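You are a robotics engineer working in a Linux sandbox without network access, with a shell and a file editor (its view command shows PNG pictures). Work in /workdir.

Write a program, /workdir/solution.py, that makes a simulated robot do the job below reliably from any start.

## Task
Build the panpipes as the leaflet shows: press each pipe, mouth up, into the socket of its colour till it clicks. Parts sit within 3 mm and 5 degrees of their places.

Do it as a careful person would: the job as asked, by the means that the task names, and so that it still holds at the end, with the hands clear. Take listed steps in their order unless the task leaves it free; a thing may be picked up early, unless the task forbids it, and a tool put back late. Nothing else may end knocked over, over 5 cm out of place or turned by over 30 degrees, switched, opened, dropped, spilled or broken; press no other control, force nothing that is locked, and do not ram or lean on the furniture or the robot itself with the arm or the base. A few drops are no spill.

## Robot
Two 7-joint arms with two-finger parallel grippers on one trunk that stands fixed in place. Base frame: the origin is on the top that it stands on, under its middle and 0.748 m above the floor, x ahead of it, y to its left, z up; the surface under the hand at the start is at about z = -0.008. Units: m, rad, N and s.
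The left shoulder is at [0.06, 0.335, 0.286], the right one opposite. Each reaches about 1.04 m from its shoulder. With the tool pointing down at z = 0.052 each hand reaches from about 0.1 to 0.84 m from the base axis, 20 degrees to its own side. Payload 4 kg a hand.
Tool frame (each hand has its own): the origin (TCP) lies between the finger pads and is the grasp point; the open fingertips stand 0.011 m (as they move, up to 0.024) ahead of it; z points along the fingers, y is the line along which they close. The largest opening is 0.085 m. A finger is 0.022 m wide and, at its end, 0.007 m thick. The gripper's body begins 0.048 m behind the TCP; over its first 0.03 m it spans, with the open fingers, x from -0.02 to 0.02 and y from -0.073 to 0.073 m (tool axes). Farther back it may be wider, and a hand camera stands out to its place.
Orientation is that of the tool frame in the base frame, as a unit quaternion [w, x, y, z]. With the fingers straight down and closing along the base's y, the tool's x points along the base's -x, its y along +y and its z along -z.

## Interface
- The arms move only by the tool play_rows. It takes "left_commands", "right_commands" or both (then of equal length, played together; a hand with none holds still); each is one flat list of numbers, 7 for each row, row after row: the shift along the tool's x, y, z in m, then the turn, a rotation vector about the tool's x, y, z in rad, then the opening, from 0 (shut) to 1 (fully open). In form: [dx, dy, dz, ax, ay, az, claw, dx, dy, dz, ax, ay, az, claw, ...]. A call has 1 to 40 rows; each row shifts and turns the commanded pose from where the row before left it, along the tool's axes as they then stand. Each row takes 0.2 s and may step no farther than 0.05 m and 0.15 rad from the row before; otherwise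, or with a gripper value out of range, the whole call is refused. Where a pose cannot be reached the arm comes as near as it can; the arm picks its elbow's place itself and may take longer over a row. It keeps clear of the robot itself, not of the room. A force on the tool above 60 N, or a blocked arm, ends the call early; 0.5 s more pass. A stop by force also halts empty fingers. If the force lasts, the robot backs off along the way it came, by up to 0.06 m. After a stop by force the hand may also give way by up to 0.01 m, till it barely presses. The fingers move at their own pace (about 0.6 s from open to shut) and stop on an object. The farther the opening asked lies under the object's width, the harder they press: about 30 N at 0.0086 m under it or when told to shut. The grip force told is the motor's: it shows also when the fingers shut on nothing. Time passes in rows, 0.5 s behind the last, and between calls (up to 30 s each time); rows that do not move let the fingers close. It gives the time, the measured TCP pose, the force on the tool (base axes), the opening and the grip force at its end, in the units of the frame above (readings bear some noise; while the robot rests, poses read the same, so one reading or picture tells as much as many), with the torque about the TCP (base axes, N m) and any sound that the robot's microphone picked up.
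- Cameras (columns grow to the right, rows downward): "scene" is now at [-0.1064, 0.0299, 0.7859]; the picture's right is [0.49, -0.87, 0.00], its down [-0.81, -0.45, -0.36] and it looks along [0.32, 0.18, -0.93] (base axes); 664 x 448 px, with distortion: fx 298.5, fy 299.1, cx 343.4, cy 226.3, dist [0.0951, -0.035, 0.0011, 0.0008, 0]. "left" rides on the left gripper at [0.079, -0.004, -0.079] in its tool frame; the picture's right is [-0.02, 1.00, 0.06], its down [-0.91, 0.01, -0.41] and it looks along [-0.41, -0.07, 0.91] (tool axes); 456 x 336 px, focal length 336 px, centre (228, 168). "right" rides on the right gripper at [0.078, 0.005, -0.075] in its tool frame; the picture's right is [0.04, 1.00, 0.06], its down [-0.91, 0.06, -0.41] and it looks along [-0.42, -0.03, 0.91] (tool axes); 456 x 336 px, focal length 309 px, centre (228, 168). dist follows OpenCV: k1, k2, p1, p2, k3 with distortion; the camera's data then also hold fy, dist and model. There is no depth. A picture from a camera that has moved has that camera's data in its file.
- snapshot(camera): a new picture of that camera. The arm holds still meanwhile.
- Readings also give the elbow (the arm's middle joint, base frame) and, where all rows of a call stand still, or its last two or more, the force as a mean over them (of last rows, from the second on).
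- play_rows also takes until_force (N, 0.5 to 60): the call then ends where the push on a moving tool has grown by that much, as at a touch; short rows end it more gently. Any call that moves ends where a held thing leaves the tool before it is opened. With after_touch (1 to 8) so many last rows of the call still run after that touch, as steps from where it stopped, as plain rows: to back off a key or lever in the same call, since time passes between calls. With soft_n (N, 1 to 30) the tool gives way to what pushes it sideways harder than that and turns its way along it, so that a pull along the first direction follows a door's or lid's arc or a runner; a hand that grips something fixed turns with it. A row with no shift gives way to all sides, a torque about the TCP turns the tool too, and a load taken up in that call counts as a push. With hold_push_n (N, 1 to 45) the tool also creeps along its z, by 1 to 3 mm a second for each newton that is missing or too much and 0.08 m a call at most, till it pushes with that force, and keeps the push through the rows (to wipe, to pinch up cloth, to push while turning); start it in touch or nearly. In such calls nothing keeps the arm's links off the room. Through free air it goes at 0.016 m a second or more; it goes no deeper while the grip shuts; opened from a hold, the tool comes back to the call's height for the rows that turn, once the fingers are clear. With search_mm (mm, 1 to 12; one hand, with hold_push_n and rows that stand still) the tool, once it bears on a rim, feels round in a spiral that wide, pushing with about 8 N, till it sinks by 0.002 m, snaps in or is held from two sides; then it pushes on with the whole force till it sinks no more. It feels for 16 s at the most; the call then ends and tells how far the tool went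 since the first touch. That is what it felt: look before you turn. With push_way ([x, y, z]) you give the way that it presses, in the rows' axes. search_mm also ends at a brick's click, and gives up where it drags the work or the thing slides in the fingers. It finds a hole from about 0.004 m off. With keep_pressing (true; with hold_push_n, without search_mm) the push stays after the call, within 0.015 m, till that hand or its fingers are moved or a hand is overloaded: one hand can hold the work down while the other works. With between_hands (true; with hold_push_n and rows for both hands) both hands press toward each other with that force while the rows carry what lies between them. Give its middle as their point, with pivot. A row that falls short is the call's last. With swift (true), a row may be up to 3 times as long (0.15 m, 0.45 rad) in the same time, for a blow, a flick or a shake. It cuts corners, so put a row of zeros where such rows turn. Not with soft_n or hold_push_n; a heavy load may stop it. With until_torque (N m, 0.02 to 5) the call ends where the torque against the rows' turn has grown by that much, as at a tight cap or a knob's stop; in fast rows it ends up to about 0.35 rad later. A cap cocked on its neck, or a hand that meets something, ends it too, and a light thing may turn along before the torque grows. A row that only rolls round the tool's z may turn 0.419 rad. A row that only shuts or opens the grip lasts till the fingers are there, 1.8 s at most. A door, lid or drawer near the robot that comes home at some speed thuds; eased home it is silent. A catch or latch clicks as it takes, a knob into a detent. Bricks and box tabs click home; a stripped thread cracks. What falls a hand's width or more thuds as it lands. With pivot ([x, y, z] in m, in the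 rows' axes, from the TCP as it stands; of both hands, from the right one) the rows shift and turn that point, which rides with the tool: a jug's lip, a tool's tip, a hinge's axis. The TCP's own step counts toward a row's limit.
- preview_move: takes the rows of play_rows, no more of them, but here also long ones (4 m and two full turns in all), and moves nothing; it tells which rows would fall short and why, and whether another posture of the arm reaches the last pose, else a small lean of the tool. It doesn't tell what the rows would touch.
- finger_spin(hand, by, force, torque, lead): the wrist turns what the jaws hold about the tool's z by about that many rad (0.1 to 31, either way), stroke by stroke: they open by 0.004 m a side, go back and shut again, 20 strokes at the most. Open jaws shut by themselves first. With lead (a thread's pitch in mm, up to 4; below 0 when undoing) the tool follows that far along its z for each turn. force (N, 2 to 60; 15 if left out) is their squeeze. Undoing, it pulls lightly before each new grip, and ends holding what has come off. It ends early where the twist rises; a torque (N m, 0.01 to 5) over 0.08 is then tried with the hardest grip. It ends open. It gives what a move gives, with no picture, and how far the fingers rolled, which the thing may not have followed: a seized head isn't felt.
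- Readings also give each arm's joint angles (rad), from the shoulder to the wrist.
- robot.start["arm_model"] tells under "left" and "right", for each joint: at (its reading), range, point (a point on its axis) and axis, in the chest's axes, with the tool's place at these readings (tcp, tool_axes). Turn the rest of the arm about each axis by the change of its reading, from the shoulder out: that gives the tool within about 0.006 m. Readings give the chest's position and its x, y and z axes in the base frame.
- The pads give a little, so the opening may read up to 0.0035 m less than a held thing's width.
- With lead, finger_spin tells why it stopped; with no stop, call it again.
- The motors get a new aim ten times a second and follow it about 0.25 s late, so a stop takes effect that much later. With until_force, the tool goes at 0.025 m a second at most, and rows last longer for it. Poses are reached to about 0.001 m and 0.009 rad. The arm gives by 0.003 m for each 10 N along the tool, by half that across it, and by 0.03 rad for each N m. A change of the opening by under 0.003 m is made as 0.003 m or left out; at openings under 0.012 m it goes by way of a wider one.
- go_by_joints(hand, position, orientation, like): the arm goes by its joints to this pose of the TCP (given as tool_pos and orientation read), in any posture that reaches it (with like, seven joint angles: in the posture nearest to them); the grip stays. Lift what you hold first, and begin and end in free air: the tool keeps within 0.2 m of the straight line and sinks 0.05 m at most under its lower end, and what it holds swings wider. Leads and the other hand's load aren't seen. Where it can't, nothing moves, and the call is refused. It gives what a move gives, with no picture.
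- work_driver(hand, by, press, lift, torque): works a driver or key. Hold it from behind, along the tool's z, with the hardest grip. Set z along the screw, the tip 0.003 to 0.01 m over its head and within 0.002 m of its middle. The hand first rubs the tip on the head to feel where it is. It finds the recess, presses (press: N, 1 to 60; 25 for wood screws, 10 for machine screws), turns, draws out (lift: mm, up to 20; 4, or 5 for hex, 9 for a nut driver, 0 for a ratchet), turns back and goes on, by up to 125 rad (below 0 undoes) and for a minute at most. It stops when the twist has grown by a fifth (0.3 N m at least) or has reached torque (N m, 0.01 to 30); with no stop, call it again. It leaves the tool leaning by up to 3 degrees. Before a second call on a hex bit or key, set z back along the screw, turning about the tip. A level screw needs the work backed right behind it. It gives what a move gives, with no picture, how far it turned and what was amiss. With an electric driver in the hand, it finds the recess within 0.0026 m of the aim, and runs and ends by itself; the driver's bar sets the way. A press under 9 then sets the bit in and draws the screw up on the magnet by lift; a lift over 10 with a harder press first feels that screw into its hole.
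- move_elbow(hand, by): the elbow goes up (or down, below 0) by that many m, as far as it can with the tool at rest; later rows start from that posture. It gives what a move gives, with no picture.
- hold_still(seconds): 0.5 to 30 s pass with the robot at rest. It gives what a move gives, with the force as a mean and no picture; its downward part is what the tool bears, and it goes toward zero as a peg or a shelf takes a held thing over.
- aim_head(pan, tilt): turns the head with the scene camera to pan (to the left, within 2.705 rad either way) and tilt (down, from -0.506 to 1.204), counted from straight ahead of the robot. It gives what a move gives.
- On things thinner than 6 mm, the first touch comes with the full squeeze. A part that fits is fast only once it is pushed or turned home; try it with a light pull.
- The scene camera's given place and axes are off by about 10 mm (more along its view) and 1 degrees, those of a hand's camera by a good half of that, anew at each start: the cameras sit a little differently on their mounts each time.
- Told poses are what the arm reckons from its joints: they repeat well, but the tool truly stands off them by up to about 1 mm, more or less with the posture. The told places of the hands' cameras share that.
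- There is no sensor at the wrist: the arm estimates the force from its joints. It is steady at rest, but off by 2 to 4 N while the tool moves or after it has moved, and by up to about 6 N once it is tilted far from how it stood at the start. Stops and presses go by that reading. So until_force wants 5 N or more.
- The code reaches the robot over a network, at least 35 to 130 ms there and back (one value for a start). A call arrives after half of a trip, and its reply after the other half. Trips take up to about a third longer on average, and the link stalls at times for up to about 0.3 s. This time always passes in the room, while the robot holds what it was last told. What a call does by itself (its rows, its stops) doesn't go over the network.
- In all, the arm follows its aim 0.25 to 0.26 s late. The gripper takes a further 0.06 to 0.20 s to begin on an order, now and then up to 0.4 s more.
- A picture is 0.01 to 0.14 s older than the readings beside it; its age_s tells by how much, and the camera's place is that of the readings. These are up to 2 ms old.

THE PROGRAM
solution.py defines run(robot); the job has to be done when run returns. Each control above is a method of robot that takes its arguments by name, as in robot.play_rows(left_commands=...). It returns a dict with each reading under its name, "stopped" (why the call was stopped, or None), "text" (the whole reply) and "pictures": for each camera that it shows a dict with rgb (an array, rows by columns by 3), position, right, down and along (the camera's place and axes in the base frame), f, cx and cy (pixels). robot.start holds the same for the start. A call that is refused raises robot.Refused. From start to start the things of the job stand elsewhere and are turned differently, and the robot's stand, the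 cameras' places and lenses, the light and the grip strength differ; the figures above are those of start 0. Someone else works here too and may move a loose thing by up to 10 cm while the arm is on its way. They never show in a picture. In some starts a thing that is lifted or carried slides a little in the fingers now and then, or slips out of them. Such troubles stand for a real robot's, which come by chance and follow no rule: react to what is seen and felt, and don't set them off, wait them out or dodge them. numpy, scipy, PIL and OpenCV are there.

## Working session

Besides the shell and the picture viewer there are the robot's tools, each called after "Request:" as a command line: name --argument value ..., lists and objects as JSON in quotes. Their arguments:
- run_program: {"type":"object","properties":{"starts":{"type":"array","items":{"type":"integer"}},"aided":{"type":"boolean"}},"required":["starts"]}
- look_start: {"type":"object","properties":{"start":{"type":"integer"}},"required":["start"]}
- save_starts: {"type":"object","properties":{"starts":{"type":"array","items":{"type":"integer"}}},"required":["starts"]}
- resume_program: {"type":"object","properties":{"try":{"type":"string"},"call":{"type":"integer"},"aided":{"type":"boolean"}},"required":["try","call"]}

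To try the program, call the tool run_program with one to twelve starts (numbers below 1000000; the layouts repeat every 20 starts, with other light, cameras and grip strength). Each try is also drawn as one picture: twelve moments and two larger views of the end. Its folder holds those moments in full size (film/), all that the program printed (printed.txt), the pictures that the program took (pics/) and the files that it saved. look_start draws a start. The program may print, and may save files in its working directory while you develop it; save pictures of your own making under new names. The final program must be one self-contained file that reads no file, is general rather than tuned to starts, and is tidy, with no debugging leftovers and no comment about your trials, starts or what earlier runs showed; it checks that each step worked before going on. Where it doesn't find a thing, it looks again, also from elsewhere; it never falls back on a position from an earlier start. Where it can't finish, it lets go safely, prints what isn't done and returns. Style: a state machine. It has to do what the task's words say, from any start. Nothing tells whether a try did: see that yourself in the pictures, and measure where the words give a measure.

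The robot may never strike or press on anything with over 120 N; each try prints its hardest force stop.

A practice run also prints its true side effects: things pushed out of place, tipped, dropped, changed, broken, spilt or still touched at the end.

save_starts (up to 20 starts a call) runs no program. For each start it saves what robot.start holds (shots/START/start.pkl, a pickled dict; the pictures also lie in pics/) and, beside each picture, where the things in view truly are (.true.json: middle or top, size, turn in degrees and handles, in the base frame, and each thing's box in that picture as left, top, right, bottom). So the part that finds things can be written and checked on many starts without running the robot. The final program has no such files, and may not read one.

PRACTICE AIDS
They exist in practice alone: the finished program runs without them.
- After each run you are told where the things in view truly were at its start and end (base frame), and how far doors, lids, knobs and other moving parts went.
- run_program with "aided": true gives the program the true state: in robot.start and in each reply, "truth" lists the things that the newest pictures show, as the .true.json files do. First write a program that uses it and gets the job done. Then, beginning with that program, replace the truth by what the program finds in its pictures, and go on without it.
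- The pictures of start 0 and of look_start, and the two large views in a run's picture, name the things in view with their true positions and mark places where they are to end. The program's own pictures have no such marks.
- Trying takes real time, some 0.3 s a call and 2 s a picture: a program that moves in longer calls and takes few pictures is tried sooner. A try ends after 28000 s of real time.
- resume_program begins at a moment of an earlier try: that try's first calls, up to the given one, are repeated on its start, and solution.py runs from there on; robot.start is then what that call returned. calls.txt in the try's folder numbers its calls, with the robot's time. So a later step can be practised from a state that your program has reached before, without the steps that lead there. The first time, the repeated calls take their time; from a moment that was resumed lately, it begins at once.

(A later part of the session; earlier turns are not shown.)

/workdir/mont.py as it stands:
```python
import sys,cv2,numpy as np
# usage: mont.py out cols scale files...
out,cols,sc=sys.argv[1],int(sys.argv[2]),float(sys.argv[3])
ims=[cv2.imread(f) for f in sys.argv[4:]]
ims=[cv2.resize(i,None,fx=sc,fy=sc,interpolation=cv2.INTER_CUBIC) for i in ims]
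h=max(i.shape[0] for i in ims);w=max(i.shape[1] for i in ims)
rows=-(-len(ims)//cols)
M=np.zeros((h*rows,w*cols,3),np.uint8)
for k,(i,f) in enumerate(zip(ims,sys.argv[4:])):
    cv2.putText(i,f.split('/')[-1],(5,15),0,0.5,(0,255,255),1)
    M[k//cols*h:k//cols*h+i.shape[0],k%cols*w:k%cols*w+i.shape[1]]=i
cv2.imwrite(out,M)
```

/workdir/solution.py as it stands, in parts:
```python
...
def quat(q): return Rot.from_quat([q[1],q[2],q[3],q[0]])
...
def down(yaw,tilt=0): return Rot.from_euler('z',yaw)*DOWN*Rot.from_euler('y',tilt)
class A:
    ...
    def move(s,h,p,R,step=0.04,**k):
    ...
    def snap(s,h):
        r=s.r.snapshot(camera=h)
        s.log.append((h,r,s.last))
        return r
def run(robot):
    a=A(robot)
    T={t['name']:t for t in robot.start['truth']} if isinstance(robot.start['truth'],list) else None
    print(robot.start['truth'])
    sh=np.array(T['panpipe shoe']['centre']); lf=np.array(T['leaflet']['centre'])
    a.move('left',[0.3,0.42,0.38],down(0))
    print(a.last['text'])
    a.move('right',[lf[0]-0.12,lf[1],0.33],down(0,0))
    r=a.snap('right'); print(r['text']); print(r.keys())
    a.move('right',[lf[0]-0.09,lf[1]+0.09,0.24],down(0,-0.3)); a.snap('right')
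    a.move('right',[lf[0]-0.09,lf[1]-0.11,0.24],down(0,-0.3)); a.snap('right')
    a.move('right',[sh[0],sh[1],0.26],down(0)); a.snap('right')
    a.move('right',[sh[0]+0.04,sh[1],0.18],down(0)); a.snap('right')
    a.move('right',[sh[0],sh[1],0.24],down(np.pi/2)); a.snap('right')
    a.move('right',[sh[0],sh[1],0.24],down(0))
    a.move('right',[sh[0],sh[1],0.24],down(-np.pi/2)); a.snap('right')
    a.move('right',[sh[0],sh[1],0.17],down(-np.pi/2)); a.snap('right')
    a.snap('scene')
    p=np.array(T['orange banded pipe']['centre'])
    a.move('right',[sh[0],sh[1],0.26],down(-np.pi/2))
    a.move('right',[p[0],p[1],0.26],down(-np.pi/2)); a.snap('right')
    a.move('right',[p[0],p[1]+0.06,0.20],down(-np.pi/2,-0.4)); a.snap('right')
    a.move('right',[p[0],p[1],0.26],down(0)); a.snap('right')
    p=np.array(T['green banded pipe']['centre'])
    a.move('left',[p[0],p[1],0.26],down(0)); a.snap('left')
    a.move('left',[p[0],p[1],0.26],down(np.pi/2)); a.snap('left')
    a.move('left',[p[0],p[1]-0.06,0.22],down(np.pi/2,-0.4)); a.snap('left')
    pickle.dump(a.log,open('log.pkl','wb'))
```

```bash
cd /workdir; cat > dump.py <<'E'
import json,sys,pickle,os,numpy as np
for s in sorted(map(int,os.listdir('shots')),key=lambda s:(s%20,s)):
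    th={}
    for c in ['scene','left','right']:
        for t in json.load(open(f'shots/{s}/pics/000_{c}.true.json'))['things']: th[t['name']]=t
    P={n[:3]:t for n,t in th.items() if 'banded' in n}
    sh=th['panpipe shoe']
    L=sorted([n for n in P if P[n]['centre'][1]>sh['centre'][1]],key=lambda n:P[n]['centre'][0])
    R=sorted([n for n in P if P[n]['centre'][1]<sh['centre'][1]],key=lambda n:P[n]['centre'][0])
    o=[(n[:8],t['centre'][:2],round(min(np.hypot(*(np.array(t['centre'][:2])-p['centre'][:2])) for p in P.values())-max(t['size'][:2])/2,3).item()) for n,t in th.items() if 'pipe' not in n and n!='leaflet']
    print(s,sh['centre'][:2],sh['yaw'],P['red']['size'][2],' '.join(L),P[L[0]]['centre'][:2],'|',' '.join(R),P[R[0]]['centre'][:2],th['leaflet']['centre'][:2],o,max(t['tilt'] for t in P.values()))
E
python3 dump.py
python3 -c "
import cv2,numpy as np
o=[]
for n,(x,y) in [('013_right',(40,10)),('013_right',(170,0)),('021_right',(130,10)),('033_left',(0,0))]:
    i=cv2.imread(f'runs/004_start1/pics/{n}.png')[y:y+150,x:x+180]
    i=(255*np.clip(i/255*2,0,1)**0.6).astype(np.uint8)
    o.append(cv2.resize(i,None,fx=4.5,fy=4.5,interpolation=cv2.INTER_CUBIC))
cv2.imwrite('/tmp/m.png',np.vstack([np.hstack(o[:2]),np.hstack(o[2:])]))
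"
```

```text
0 [0.142, 0.041] -79.0 0.182 yel tea gre red [0.088, 0.245] | pur ora blu [0.172, -0.167] [0.446, -0.002] [('handbell', [0.243, 0.456], 0.141)] 0
20 [0.142, 0.041] -79.0 0.182 yel tea gre red [0.088, 0.245] | pur ora blu [0.172, -0.167] [0.446, -0.002] [('washing-', [0.232, 0.476], 0.161)] 0
40 [0.142, 0.041] -79.0 0.182 yel tea gre red [0.088, 0.245] | pur ora blu [0.172, -0.167] [0.446, -0.002] [] 0
60 [0.142, 0.041] -79.0 0.182 yel tea gre red [0.088, 0.245] | pur ora blu [0.172, -0.167] [0.446, -0.002] [('kitchen ', [0.26, 0.445], 0.112)] 0
1 [0.223, 0.02] -81.0 0.163 pur blu gre red [0.185, 0.226] | tea ora yel [0.252, -0.188] [0.498, -0.041] [('storage ', [0.301, -0.419], 0.169)] 0
21 [0.223, 0.02] -81.0 0.163 pur blu gre red [0.185, 0.226] | tea ora yel [0.252, -0.188] [0.498, -0.041] [('handbell', [0.458, 0.296], 0.099)] 0
2 [0.212, -0.005] -99.0 0.172 blu tea gre red [0.236, 0.204] | pur ora yel [0.172, -0.211] [0.523, -0.134] [] 0
22 [0.212, -0.005] -99.0 0.172 blu tea gre red [0.236, 0.204] | pur ora yel [0.172, -0.211] [0.523, -0.134] [] 0
3 [0.215, -0.031] -103.0 0.185 tea blu yel gre [0.248, 0.177] | pur ora red [0.156, -0.233] [0.486, -0.192] [('washing-', [0.271, -0.517], 0.22)] 0
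23 [0.215, -0.031] -103.0 0.185 tea blu yel gre [0.248, 0.177] | pur ora red [0.156, -0.233] [0.486, -0.192] [('spray bo', [0.624, 0.22], 0.173)] 0
4 [0.231, 0.002] -78.0 0.177 tea blu gre red [0.178, 0.205] | pur yel ora [0.264, -0.205] [0.526, 0.197] [('storage ', [0.535, -0.331], 0.155)] 0
24 [0.231, 0.002] -78.0 0.177 tea blu gre red [0.178, 0.205] | pur yel ora [0.264, -0.205] [0.526, 0.197] [('storage ', [0.535, -0.331], 0.155)] 0
5 [0.204, 0.003] -80.0 0.177 gre blu tea red [0.157, 0.208] | pur ora yel [0.231, -0.205] [0.529, 0.013] [('kitchen ', [0.478, 0.351], 0.144)] 0
25 [0.204, 0.003] -80.0 0.177 gre blu tea red [0.157, 0.208] | pur ora yel [0.231, -0.205] [0.529, 0.013] [] 0
6 [0.225, 0.013] -98.0 0.171 pur blu ora red [0.248, 0.222] | tea gre yel [0.188, -0.194] [0.451, -0.134] [('spray bo', [0.447, 0.378], 0.129)] 0
26 [0.225, 0.013] -98.0 0.171 pur blu ora red [0.248, 0.222] | tea gre yel [0.188, -0.194] [0.451, -0.134] [('kitchen ', [0.468, 0.379], 0.136)] 0
7 [0.236, 0.063] -88.0 0.178 tea gre blu red [0.216, 0.273] | pur ora yel [0.234, -0.147] [0.536, -0.023] [('washing-', [0.461, 0.359], 0.078)] 0
27 [0.236, 0.063] -88.0 0.178 tea gre blu red [0.216, 0.273] | pur ora yel [0.234, -0.147] [0.536, -0.023] [('handbell', [0.391, 0.578], 0.261)] 0
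8 [0.247, 0.067] -95.0 0.164 tea blu gre red [0.261, 0.276] | pur ora yel [0.222, -0.142] [0.572, -0.087] [] 0
28 [0.247, 0.067] -95.0 0.164 tea blu gre red [0.261, 0.276] | pur ora yel [0.222, -0.142] [0.572, -0.087] [] 0
9 [0.223, 0.029] -77.0 0.164 tea gre yel red [0.173, 0.233] | pur ora blu [0.262, -0.177] [0.514, 0.115] [('trumpet ', [0.329, 0.535], 0.224)] 0
29 [0.223, 0.029] -77.0 0.164 tea gre yel red [0.173, 0.233] | pur ora blu [0.262, -0.177] [0.514, 0.115] [] 0
10 [0.235, -0.042] -98.0 0.175 gre blu tea ora [0.256, 0.167] | pur red yel [0.195, -0.249] [0.492, -0.18] [] 0
30 [0.235, -0.042] -98.0 0.175 gre blu tea ora [0.256, 0.167] | pur red yel [0.195, -0.249] [0.492, -0.18] [] 0
11 [0.234, 0.057] -86.0 0.165 tea blu gre red [0.215, 0.266] | pur ora yel [0.243, -0.153] [0.563, 0.134] [('kitchen ', [0.54, -0.22], 0.156)] 0
31 [0.234, 0.057] -86.0 0.165 tea blu gre red [0.215, 0.266] | pur ora yel [0.243, -0.153] [0.563, 0.134] [('storage ', [0.387, 0.538], 0.196)] 0
12 [0.127, -0.013] -93.0 0.182 tea blu gre red [0.126, 0.197] | pur ora yel [0.105, -0.222] [0.477, -0.069] [('handbell', [0.449, 0.252], 0.134)] 0
32 [0.127, -0.013] -93.0 0.182 tea blu gre red [0.126, 0.197] | pur ora yel [0.105, -0.222] [0.477, -0.069] [] 0
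52 [0.127, -0.013] -93.0 0.182 tea blu gre red [0.126, 0.197] | pur ora yel [0.105, -0.222] [0.477, -0.069] [] 0
72 [0.127, -0.013] -93.0 0.182 tea blu gre red [0.126, 0.197] | pur ora yel [0.105, -0.222] [0.477, -0.069] [('kitchen ', [0.395, 0.355], 0.141)] 0
13 [0.186, 0.126] -83.0 0.166 tea blu gre yel [0.156, 0.334] | pur ora red [0.205, -0.083] [0.502, 0.157] [] 0
33 [0.186, 0.126] -83.0 0.166 tea blu gre yel [0.156, 0.334] | pur ora red [0.205, -0.083] [0.502, 0.157] [] 0
53 [0.186, 0.126] -83.0 0.166 tea blu gre yel [0.156, 0.334] | pur ora red [0.205, -0.083] [0.502, 0.157] [] 0
73 [0.186, 0.126] -83.0 0.166 tea blu gre yel [0.156, 0.334] | pur ora red [0.205, -0.083] [0.502, 0.157] [] 0
```

View /tmp/m.png

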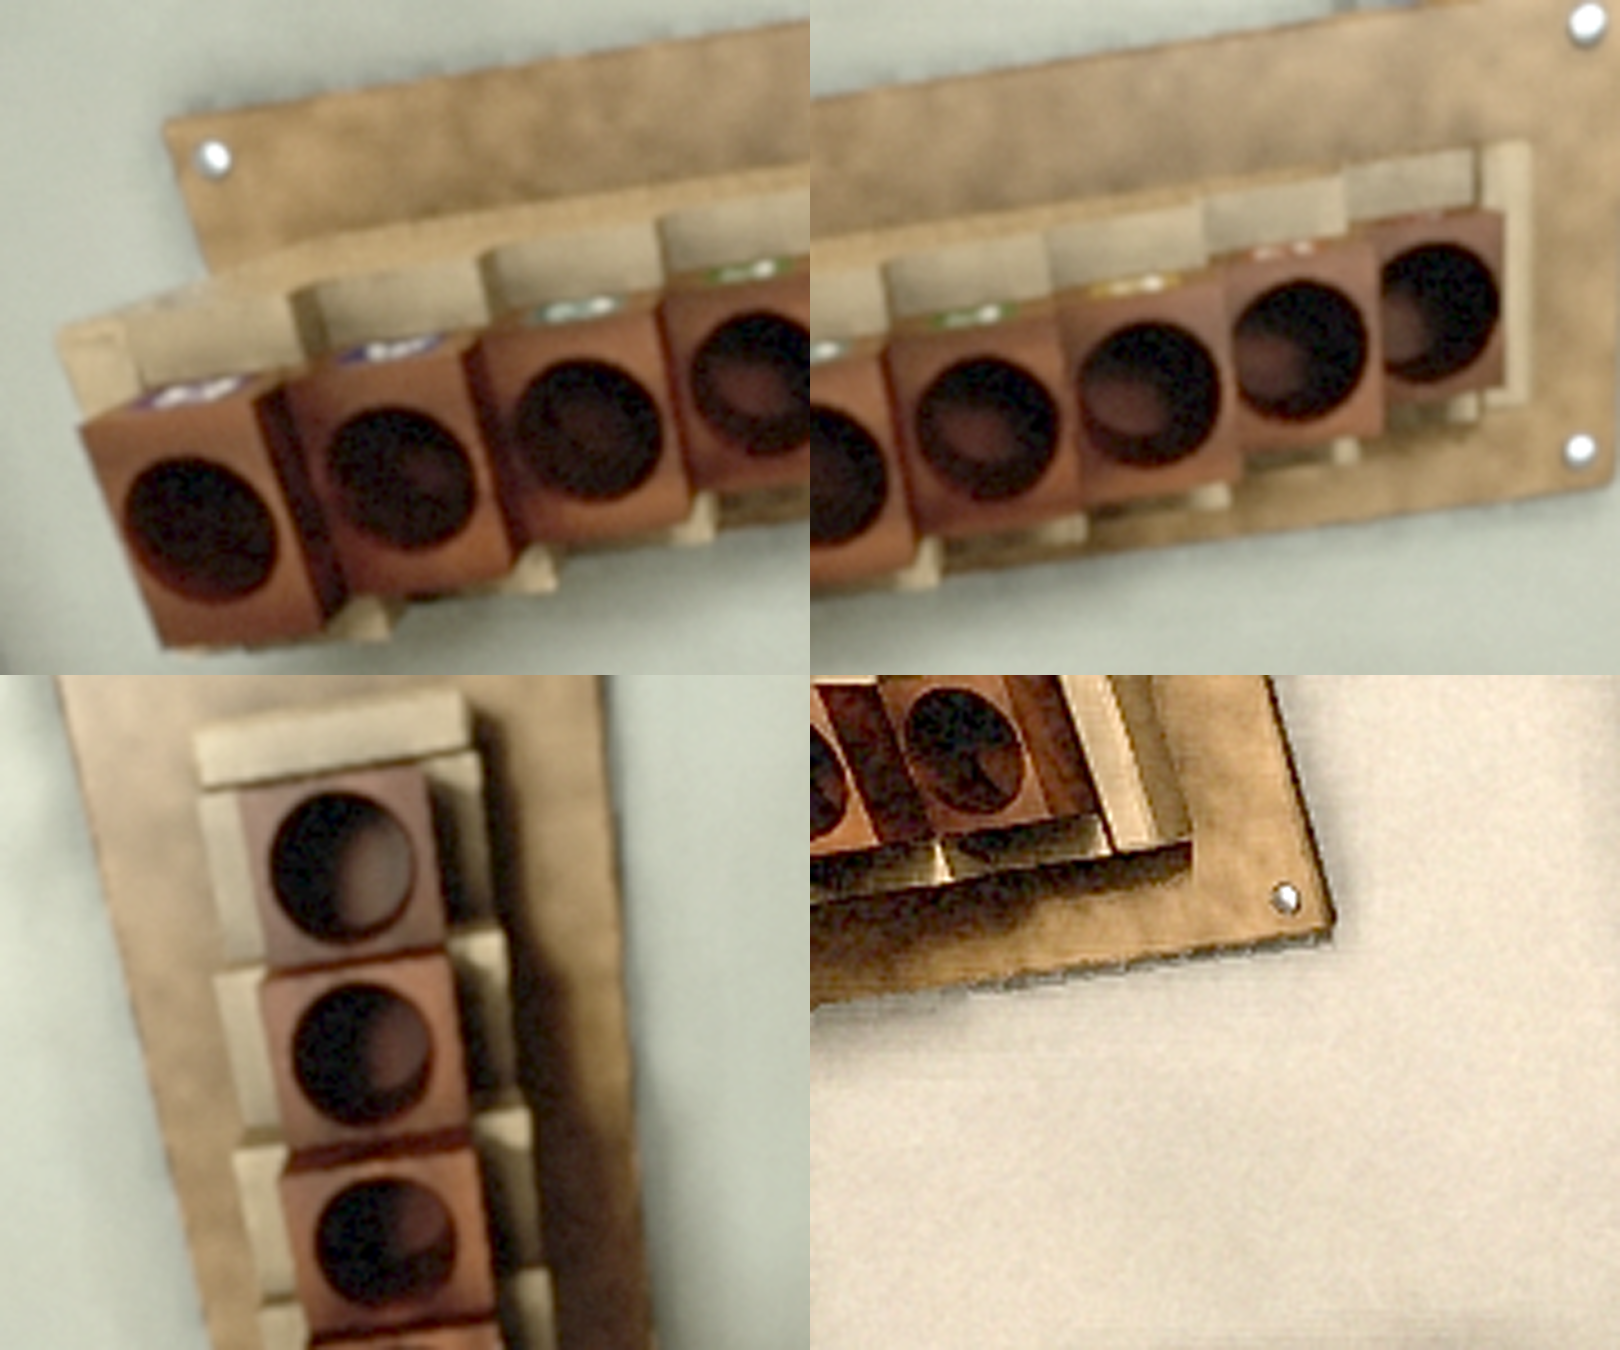

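```bash
cd /workdir; python3 - <<'E'
s=open('solution.py').read()
s=s[:s.index('def run(robot)')]
open('explore_base.py','w').write(s)
s+='''
def wq(R): q=R.as_quat(); return [float(q[3]),float(q[0]),float(q[1]),float(q[2])]
def run(robot):
    a=A(robot)
    def claw(h,c):
        a.claw[h]=c; a.last=robot.play_rows(**{h+'_commands':[0,0,0,0,0,0,c]}); print('claw',c,a.last[h+'_grip_width'],a.last['time_s'],a.last[h+'_tool_pos'])
    a.move('left',[0.33,0.10,0.42],down(0))
    Rr=Rot.from_matrix(np.array([[0,0,1],[1,0,0],[0,1,0]]).T)
    a.move('right',[0.33,-0.2,0.5],down(0))
    try:
        a.last=robot.go_by_joints(hand='right',position=[0.30,-0.16,0.50],orientation=wq(Rr)); print(a.last['text'])
    except robot.Refused as e: print('refused',e)
    for yaw in (0,np.pi/2):
        a.move('left',[0.33,0.10,0.42],down(yaw))
        for c in (1,0.45,0.2,0):
            claw('left',c); a.snap('right')
            if yaw==0: a.snap('left')
    a.snap('scene')
    # drift of the commanded pose?
    for i in range(4):
        a.last=robot.play_rows(left_commands=[0.0003,0,0,0,0,0,0]); print(a.last['left_tool_pos'],a.last['left_orientation'])
    for i in range(4):
        a.last=robot.play_rows(left_commands=[0.03,0,0,0,0,0,0]*3+[-0.03,0,0,0,0,0,0]*3); print(a.last['left_tool_pos'],a.last['left_orientation'])
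    a.last=robot.hold_still(seconds=1); print(a.last['left_tool_pos'],a.last['left_orientation'])
    print(robot.preview_move(left_commands=[0,0,0.1,0,0,0,0]))
    print(robot.preview_move(left_commands=[0,0.1,0,0,0,0,0]*4))
    print(robot.preview_move(left_commands=[-0.15,0.15,0,0,0,0,0]+[0,0,0.1,0,0,0,0]*3))
    print(robot.preview_move(left_commands=[0,0,0,0,0,1,0]*5))
    try: robot.go_by_joints(hand='right',position=[1.30,-0.16,0.50],orientation=wq(Rr))
    except robot.Refused as e: print('refused',e)
    a.move('left',[0.33,0.40,0.42],down(np.pi/2))
    a.last=robot.go_by_joints(hand='right',position=[0.30,-0.1,0.40],orientation=wq(down(np.pi,-0.6))); print(a.last['text'])
    a.snap('right')
    a.move('right',[0.28,0.1,0.36],down(np.pi-0.5,-0.5)); a.snap('right')
    pickle.dump(a.log,open('log.pkl','wb'))
'''
open('solution.py','w').write(s)
E
```

```text
(no output)
```

Request:
run_program --starts '[1]' --aided true

```text
start 1: the program ran to its end; ended at 49 s after 45 calls; force stops 0; side effects: none; picture: runs/006_start1/film.png
truly, at the start (base frame, m): red banded pipe middle [0.329, 0.25, 0.091], turned -81.0 degrees; orange banded pipe middle [0.3, -0.181, 0.082], turned -81.0 degrees; yellow banded pipe middle [0.348, -0.173, 0.075], turned -81.0 degrees; green banded pipe middle [0.281, 0.242, 0.072], turned -81.0 degrees; teal banded pipe middle [0.252, -0.188, 0.065], turned -81.0 degrees; blue banded pipe middle [0.233, 0.234, 0.06], turned -81.0 degrees; purple banded pipe middle [0.185, 0.226, 0.055], turned -81.0 degrees; leaflet middle [0.498, -0.041, 0.136], turned -80.0 degrees; panpipe shoe middle [0.223, 0.02, 0.065], turned -81.0 degrees; storage tub middle [0.389, 0.547, 0.098], turned 167.0 degrees
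truly, at the end (base frame, m): red banded pipe middle [0.329, 0.25, 0.091], turned -81.0 degrees; orange banded pipe middle [0.3, -0.181, 0.082], turned -81.0 degrees; yellow banded pipe middle [0.348, -0.173, 0.075], turned -81.0 degrees; green banded pipe middle [0.281, 0.242, 0.072], turned -81.0 degrees; teal banded pipe middle [0.252, -0.188, 0.065], turned -81.0 degrees; blue banded pipe middle [0.233, 0.234, 0.06], turned -81.0 degrees; purple banded pipe middle [0.185, 0.226, 0.055], turned -81.0 degrees; panpipe shoe middle [0.223, 0.02, 0.065], turned -81.0 degrees; storage tub middle [0.389, 0.547, 0.098], turned 167.0 degrees; leaflet middle [0.498, -0.041, 0.136], turned -80.0 degrees
r posture of the arm reaches the last pose)', 'truth': [{'name': 'red banded pipe', 'centre': [0.329, 0.25, 0.091], 'size': [0.019, 0.019, 0.163], 'yaw': -81.0, 'tilt': 0, 'foot_top_z': [0.009, 0.172]}, {'name': 'orange banded pipe', 'centre': [0.3, -0.181, 0.082], 'size': [0.018, 0.018, 0.146], 'yaw': -81.0, 'tilt': 0, 'foot_top_z': [0.009, 0.156]}, {'name': 'yellow banded pipe', 'centre': [0.348, -0.173, 0.075], 'size': [0.018, 0.018, 0.131], 'yaw': -81.0, 'tilt': 0, 'foot_top_z': [0.009, 0.141]}, {'name': 'green banded pipe', 'centre': [0.281, 0.242, 0.072], 'size': [0.017, 0.017, 0.124], 'yaw': -81.0, 'tilt': 0, 'foot_top_z': [0.009, 0.134]}, {'name': 'teal banded pipe', 'centre': [0.252, -0.188, 0.065], 'size': [0.016, 0.016, 0.112], 'yaw': -81.0, 'tilt': 0, 'foot_top_z': [0.009, 0.121]}, {'name': 'blue banded pipe', 'centre': [0.233, 0.234, 0.06], 'size': [0.015, 0.015, 0.101], 'yaw': -81.0, 'tilt': 0, 'foot_top_z': [0.009, 0.11]}, {'name': 'purple banded pipe', 'centre': [0.185, 0.226, 0.055], 'size': [0.015, 0.015, 0.091], 'yaw': -81.0, 'tilt': 0, 'foot_top_z': [0.009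, 0.1]}, {'name': 'panpipe shoe', 'centre': [0.223, 0.02, 0.065], 'size': [0.143, 0.025, 0.1], 'yaw': -81.0, 'tilt': 0, 'foot_top_z': [0.015, 0.115]}, {'name': 'leaflet', 'centre': [0.498, -0.041, 0.136], 'size': [0.437, 0.2, 0.276], 'yaw': -80.0, 'tilt': 0, 'foot_top_z': [-0.002, 0.274]}], 'pictures': {}}
refused it found no way there; nothing moved
left move [0.33 0.4  0.42] err [-0.2  0.5  0.5] [-0.16  0.    0.  ] None [-0.607, -0.079, -0.305, 1.566, -0.026, 1.651, 1.871] [-1.1, 1.4, 0.4] []
time_s: 46.7
left_tool_pos: [0.33, 0.4, 0.4205]
left_orientation: [0.0, -0.707, 0.707, 0.0]
left_force: [-0.9, 1.2, 0.5]
left_ft_torque: [-0.19, -0.28, -0.11]
left_grip_width: 0.0
left_grasp_force: 47.4
left_joint angles: [-0.606, -0.079, -0.309, 1.566, -0.024, 1.651, 1.868]
left_elbow: [0.0279, 0.3148, 0.705]
right_tool_pos: [0.3002, -0.0997, 0.3999]
right_orientation: [0.002, 0.955, -0.002, -0.297]
right_force: [0.1, 0.1, 1.6]
right_ft_torque: [-0.1, -0.24, -0.04]
right_grip_width: 0.0853
right_grasp_force: 0.0
right_joint angles: [0.08, 0.489, -0.74, 1.22, -0.117, 1.974, -0.857]
right_elbow: [0.2528, -0.3219, 0.659]
chest position: [-0.0001, 0.0, 0.2857]
chest axes: [[1.0, 0.0, 0.0], [0.0, 1.0, 0.0], [0.0, 0.0, 1.0]]
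head pan, tilt: [0.072, 1.073]
right move [0.28 0.1  0.36] err [-1.3  0.2  0.6] [ 0.22 -0.14  0.14] None [0.452, 0.532, -0.628, 1.192, -0.195, 1.532, -1.503] [0.7, -1.5, 0.3] []
```

```bash
cd /workdir; sed "s/'truth'.*//" runs/006_start1/printed.txt | cut -c1-900 | head -60; cd runs/006_start1/pics; ls *.png; python3 ../../../mont.py /tmp/m.png 4 1.1 $(ls *_right.png | sed -n 2,11p) $(ls *_left.png | sed -n 2,5p)
```

```text
left move [0.33 0.1  0.42] err [-0.1  0.2  0.3] [ 0.23 -0.11  0.  ] None [-0.23, 0.279, -1.271, 1.365, 0.272, 1.688, 2.145] [-1.0, 0.8, -0.3] []
right move [ 0.33 -0.2   0.5 ] err [ 0.5 -0.6  0.6] [ 0.11 -0.11 -0.11] None [0.223, 0.012, -0.222, 1.223, 0.002, 1.904, 2.697] [0.5, 0.8, 0.1] []
time_s: 8.6
left_tool_pos: [0.3299, 0.1003, 0.4202]
left_orientation: [0.0, 0.0, 1.0, 0.0]
left_force: [-1.2, 0.9, -0.3]
left_ft_torque: [-0.18, -0.3, -0.06]
left_grip_width: 0.0853
left_grasp_force: 0.1
left_joint angles: [-0.234, 0.281, -1.272, 1.367, 0.271, 1.688, 2.147]
left_elbow: [0.165, 0.3651, 0.6919]
right_tool_pos: [0.2998, -0.1603, 0.4998]
right_orientation: [-0.5, 0.5, 0.502, 0.499]
right_force: [-1.2, -2.0, -4.5]
right_ft_torque: [0.39, -0.16, -0.37]
right_grip_width: 0.0853
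right_grasp_force: 0.0
right_joint angles: [1.368, -0.344, 1.663, 2.213, -1.114, 1.6, 2.203]
right_elbow: [0.0451, -0.4661, 0.6841]
chest position: [-0.0001, 0.0, 0.2857]
chest axes: [[1.0, 0.0, 0.0], [0.0, 1.0, 0.0], [0.0, 0.0, 1.0]]
head pan, tilt: [0.072, 1.073]
left move [0.33 0.1  0.42] err [-0.1  0.3  0.2] [0. 0. 0.] None [-0.234, 0.281, -1.272, 1.367, 0.271, 1.688, 2.147] [-1.4, 0.7, -0.2] []
claw 1 0.0853 10.2 [0.3299, 0.1003, 0.4202]
claw 0.45 0.0389 11.7 [0.33, 0.0995, 0.4196]
claw 0.2 0.0168 13.0 [0.33, 0.0996, 0.4196]
claw 0 0.0 14.2 [0.33, 0.0996, 0.4196]
left move [0.33 0.1  0.42] err [ 0.1 -0.1  0.1] [-0.16  0.    0.16] None [-0.024, 0.173, -0.888, 1.372, 0.133, 1.656, 0.724] [-0.8, 0.5, 0.3] []
claw 1 0.0853 18.9 [0.3302, 0.0999, 0.42]
claw 0.45 0.0389 20.1 [0.3302, 0.0999, 0.42]
claw 0.2 0.0168 21.2 [0.3302, 0.0999, 0.42]
claw 0 0.0 22.4 [0.3302, 0.0999, 0.42]
[0.3302, 0.0999, 0.42] [0.002, 0.708, -0.706, 0.001]
[0.3302, 0.0999, 0.42] [0.002, 0.708, -0.706, 0.001]
[0.3303, 0.0987, 0.4199] [0.002, 0.708, -0.706, 0.001]
[0.3303, 0.0987, 0.4199] [0.002, 0.708, -0.706, 0.001]
[0.3296, 0.0991, 0.4194] [0.0, 0.708, -0.706, 0.002]
[0.33, 0.0989, 0.4198] [0.0, 0.708, -0.706, 0.002]
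[0.3295, 0.0985, 0.4201] [0.0, -0.707, 0.707, -0.002]
[0.3302, 0.0985, 0.4197] [0.0, -0.707, 0.707, -0.002]
[0.3303, 0.0984, 0.4196] [0.0, -0.707, 0.707, 0.0]
{'stopped': None, 'text': 'every row is in reach', 'every row is in reach': '', 
{'stopped': None, 'text': 'every row is in reach', 'every row is in reach': '', 
{'stopped': None, 'text': 'left hand would fall short: row 4 (row 4: joint 4 at its end (1 is at the shoulder); short by 0.041 m and 0.0 rad; no clear posture reaches the last pose from here; it does with the tool turned by [0.0, 0.262, 0.0] rad about the base axes)', 'left hand would fall short': 'row 4 (row 4: joint 4 at its end (1 is at the shoulder); short by 0.041 m and 0.0 rad; no clear posture reaches the last pose from here; it does with the tool turned by [0.0, 0.262, 0.0] rad about the base axes)', 
{'stopped': None, 'text': 'left hand would fall short: row 4, 5 (row 4: joint 6, 7 at its end (1 is at the shoulder); short by 0.001 m and 0.855 rad; another posture of the arm reaches the last pose)', 'left hand would fall short': 'row 4, 5 (row 4: joint 6, 7 at its end (1 is at the shoulder); short by 0.001 m and 0.855 rad; another posture of the arm reaches the last pose)', 
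refused it found no way there; nothing moved
left move [0.33 0.4  0.42] err [-0.2  0.5  0.5] [-0.16  0.    0.  ] None [-0.607, -0.079, -0.305, 1.566, -0.026, 1.651, 1.871] [-1.1, 1.4, 0.4] []
time_s: 46.7
left_tool_pos: [0.33, 0.4, 0.4205]
left_orientation: [0.0, -0.707, 0.707, 0.0]
left_force: [-0.9, 1.2, 0.5]
left_ft_torque: [-0.19, -0.28, -0.11]
left_grip_width: 0.0
left_grasp_force: 47.4
left_joint angles: [-0.606, -0.079, -0.309, 1.566, -0.024, 1.651, 1.868]
left_elbow: [0.0279, 0.3148, 0.705]
right_tool_pos: [0.3002, -0.0997, 0.3999]
right_orientation: [0.002, 0.955, -0.002, -0.297]
right_force: [0.1, 0.1, 1.6]
right_ft_torque: [-0.1, -0.24, -0.04]
000_left.png
000_right.png
000_scene.png
007_right.png
008_left.png
010_right.png
011_left.png
013_right.png
014_left.png
017_right.png
018_left.png
021_right.png
024_right.png
026_right.png
028_right.png
029_scene.png
049_right.png
051_right.png
```

View /tmp/m.png

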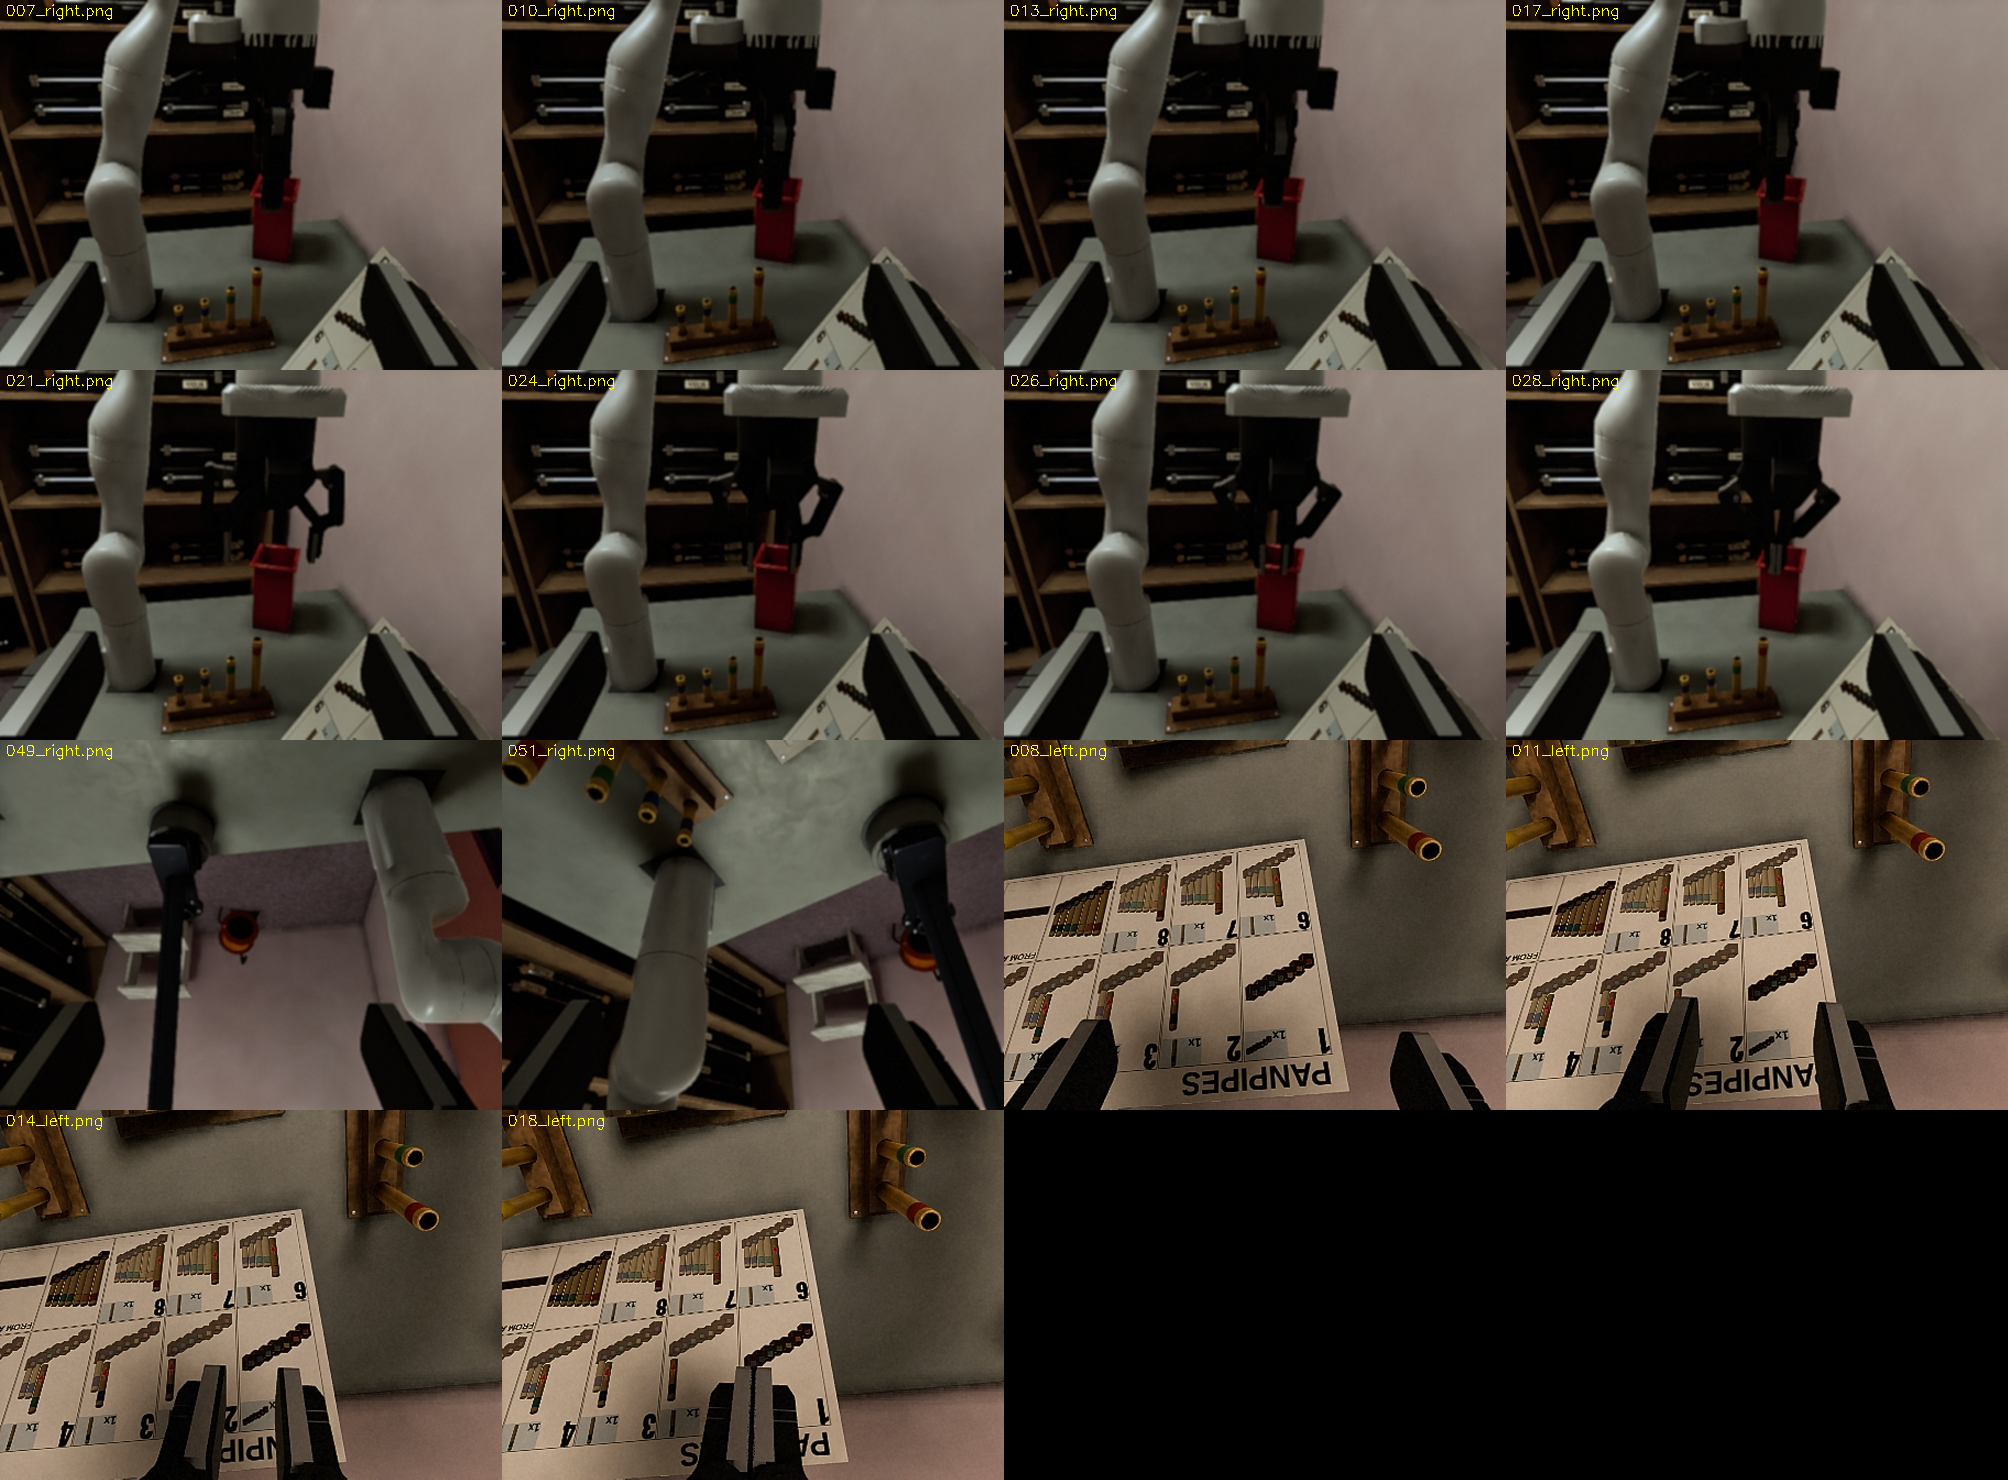

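```bash
cd /workdir; cat > hand_shape.py <<'E'
import pickle,numpy as np,cv2,sys
from explore_base import *
log=pickle.load(open(sys.argv[1]+'/log.pkl','rb'))
out=[]
for h,r,last in log:
    if h!='right': continue
    P=r['pictures'][h]
    p=np.array(last['left_tool_pos']);R=quat(last['left_orientation']).as_matrix()
    v=p-P['position']
    ax=0 if abs(v@R[:,0])<abs(v@R[:,1]) else 1
    S=3.5
    u,w=np.meshgrid(np.arange(-130,130,1/S),np.arange(-200,40,1/S))
    X=p+u[...,None]*1e-3*R[:,ax]+w[...,None]*1e-3*R[:,2]-P['position']
    z=X@P['along']
    im=cv2.remap(P['rgb'][...,::-1],(P['cx']+P['f']*(X@P['right'])/z-.5).astype('f'),(P['cy']+P['f']*(X@P['down'])/z-.5).astype('f'),cv2.INTER_CUBIC)
    im=(255*np.clip(im/255*2.,0,1)**0.5).astype(np.uint8)
    for k in range(-120,130,20):
        x=int((k+130)*S); im[::4,x]=(0,255,0); cv2.putText(im,str(k),(x-10,12),0,.4,(0,255,255))
    for k in range(-180,40,20):
        y=int((k+200)*S); im[y,::4]=(0,255,0); cv2.putText(im,str(k),(0,y),0,.4,(0,255,255))
    out.append(im)
cv2.imwrite('/tmp/m.png',np.hstack([out[int(i)] for i in sys.argv[2:]]))
E
python3 hand_shape.py runs/006_start1 2 5
```

```text
(no output)
```

View /tmp/m.png

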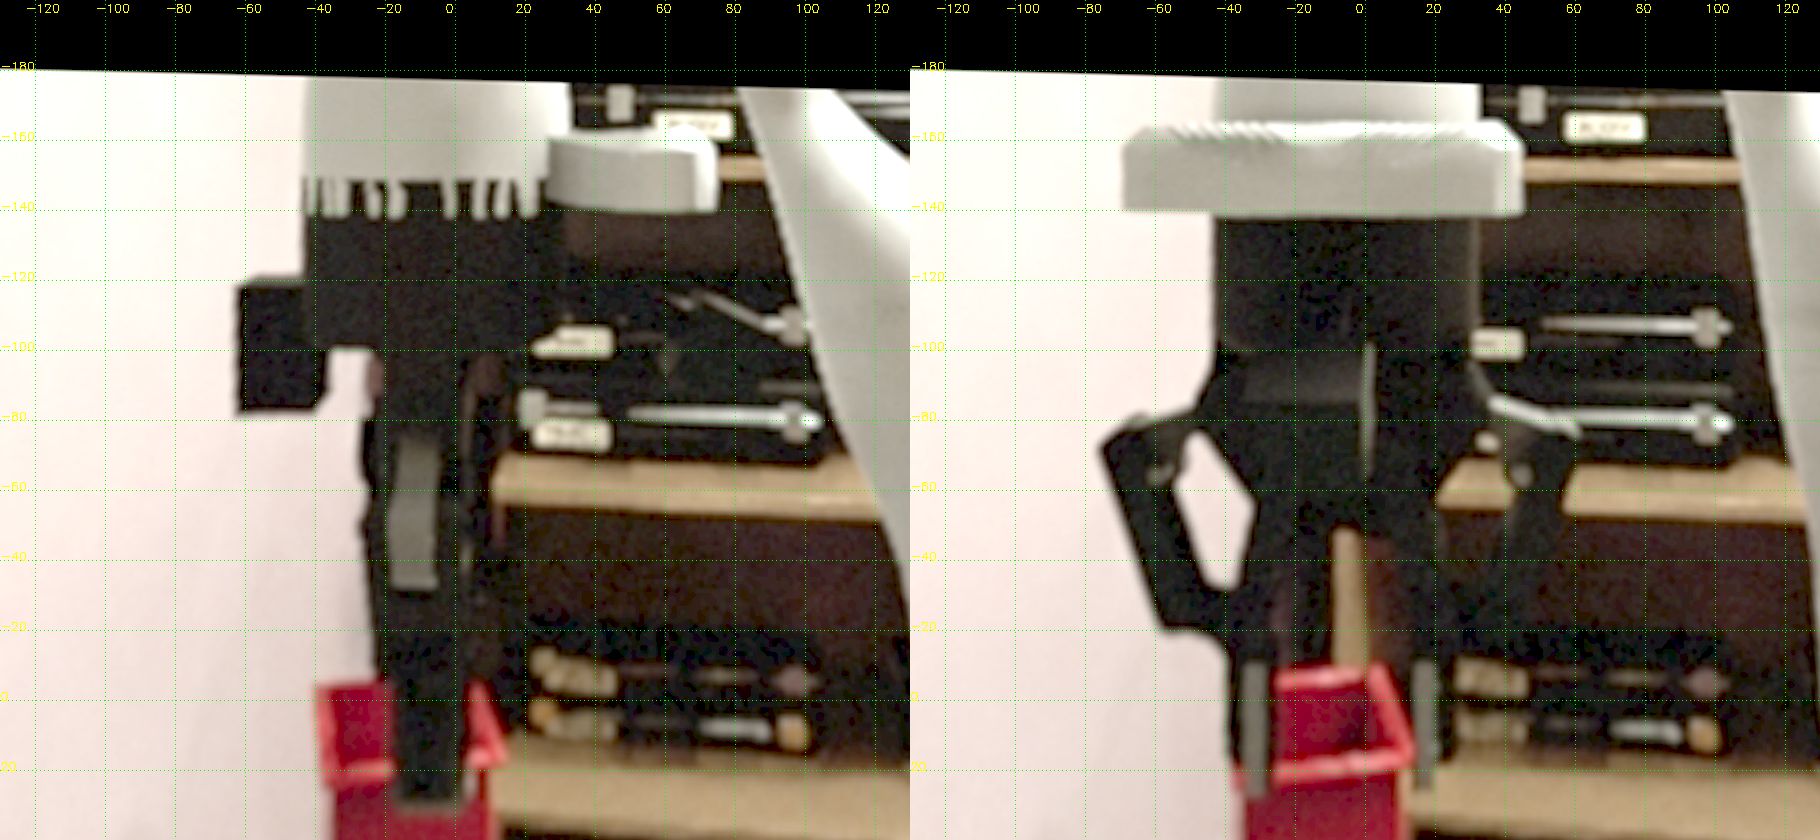

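```bash
cd /workdir; cat > leaf.py <<'E'
import json,pickle,numpy as np,cv2,sys
o=[]
for s in map(int,sys.argv[1:]):
    d=pickle.load(open(f'shots/{s}/start.pkl','rb'));P=d['pictures']['scene']
    t=[t for t in json.load(open(f'shots/{s}/pics/000_scene.true.json'))['things'] if t['name']=='leaflet'][0]
    y=np.radians(t['yaw']);ex=np.array([np.cos(y),np.sin(y),0]);ey=np.array([-np.sin(y),np.cos(y),0])
    u,v=np.meshgrid(np.linspace(-.53,.53,480),np.linspace(.55,-.55,360))
    X=np.array(t['centre'])+u[...,None]*t['size'][0]*ex+v[...,None]*(t['size'][1]*ey+[0,0,t['size'][2]])-P['position']
    Xc=X.reshape(-1,3)@np.array([P['right'],P['down'],P['along']]).T
    uv=cv2.projectPoints(Xc,np.zeros(3),np.zeros(3),np.array([[P['f'],0,P['cx']],[0,P['fy'],P['cy']],[0,0,1]]),P['dist'])[0].reshape(360,480,2).astype('f')
    o.append(cv2.remap(P['rgb'][...,::-1],uv[...,0],uv[...,1],cv2.INTER_CUBIC)); print(s,P.get('model'))
while len(o)%4:o.append(o[0]*0)
cv2.imwrite('/tmp/m.png',np.vstack([np.hstack(o[i:i+4]) for i in range(0,len(o),4)]))
E
python3 leaf.py 0 1 2 3 4 5 6 7 8 9 10 11 12 13 26 33 | tr '\n' ' '
```

```text
0 radial 1 radial 2 radial 3 radial 4 radial 5 radial 6 radial 7 radial 8 radial 9 radial 10 radial 11 radial 12 radial 13 radial 26 radial 33 radial 
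```

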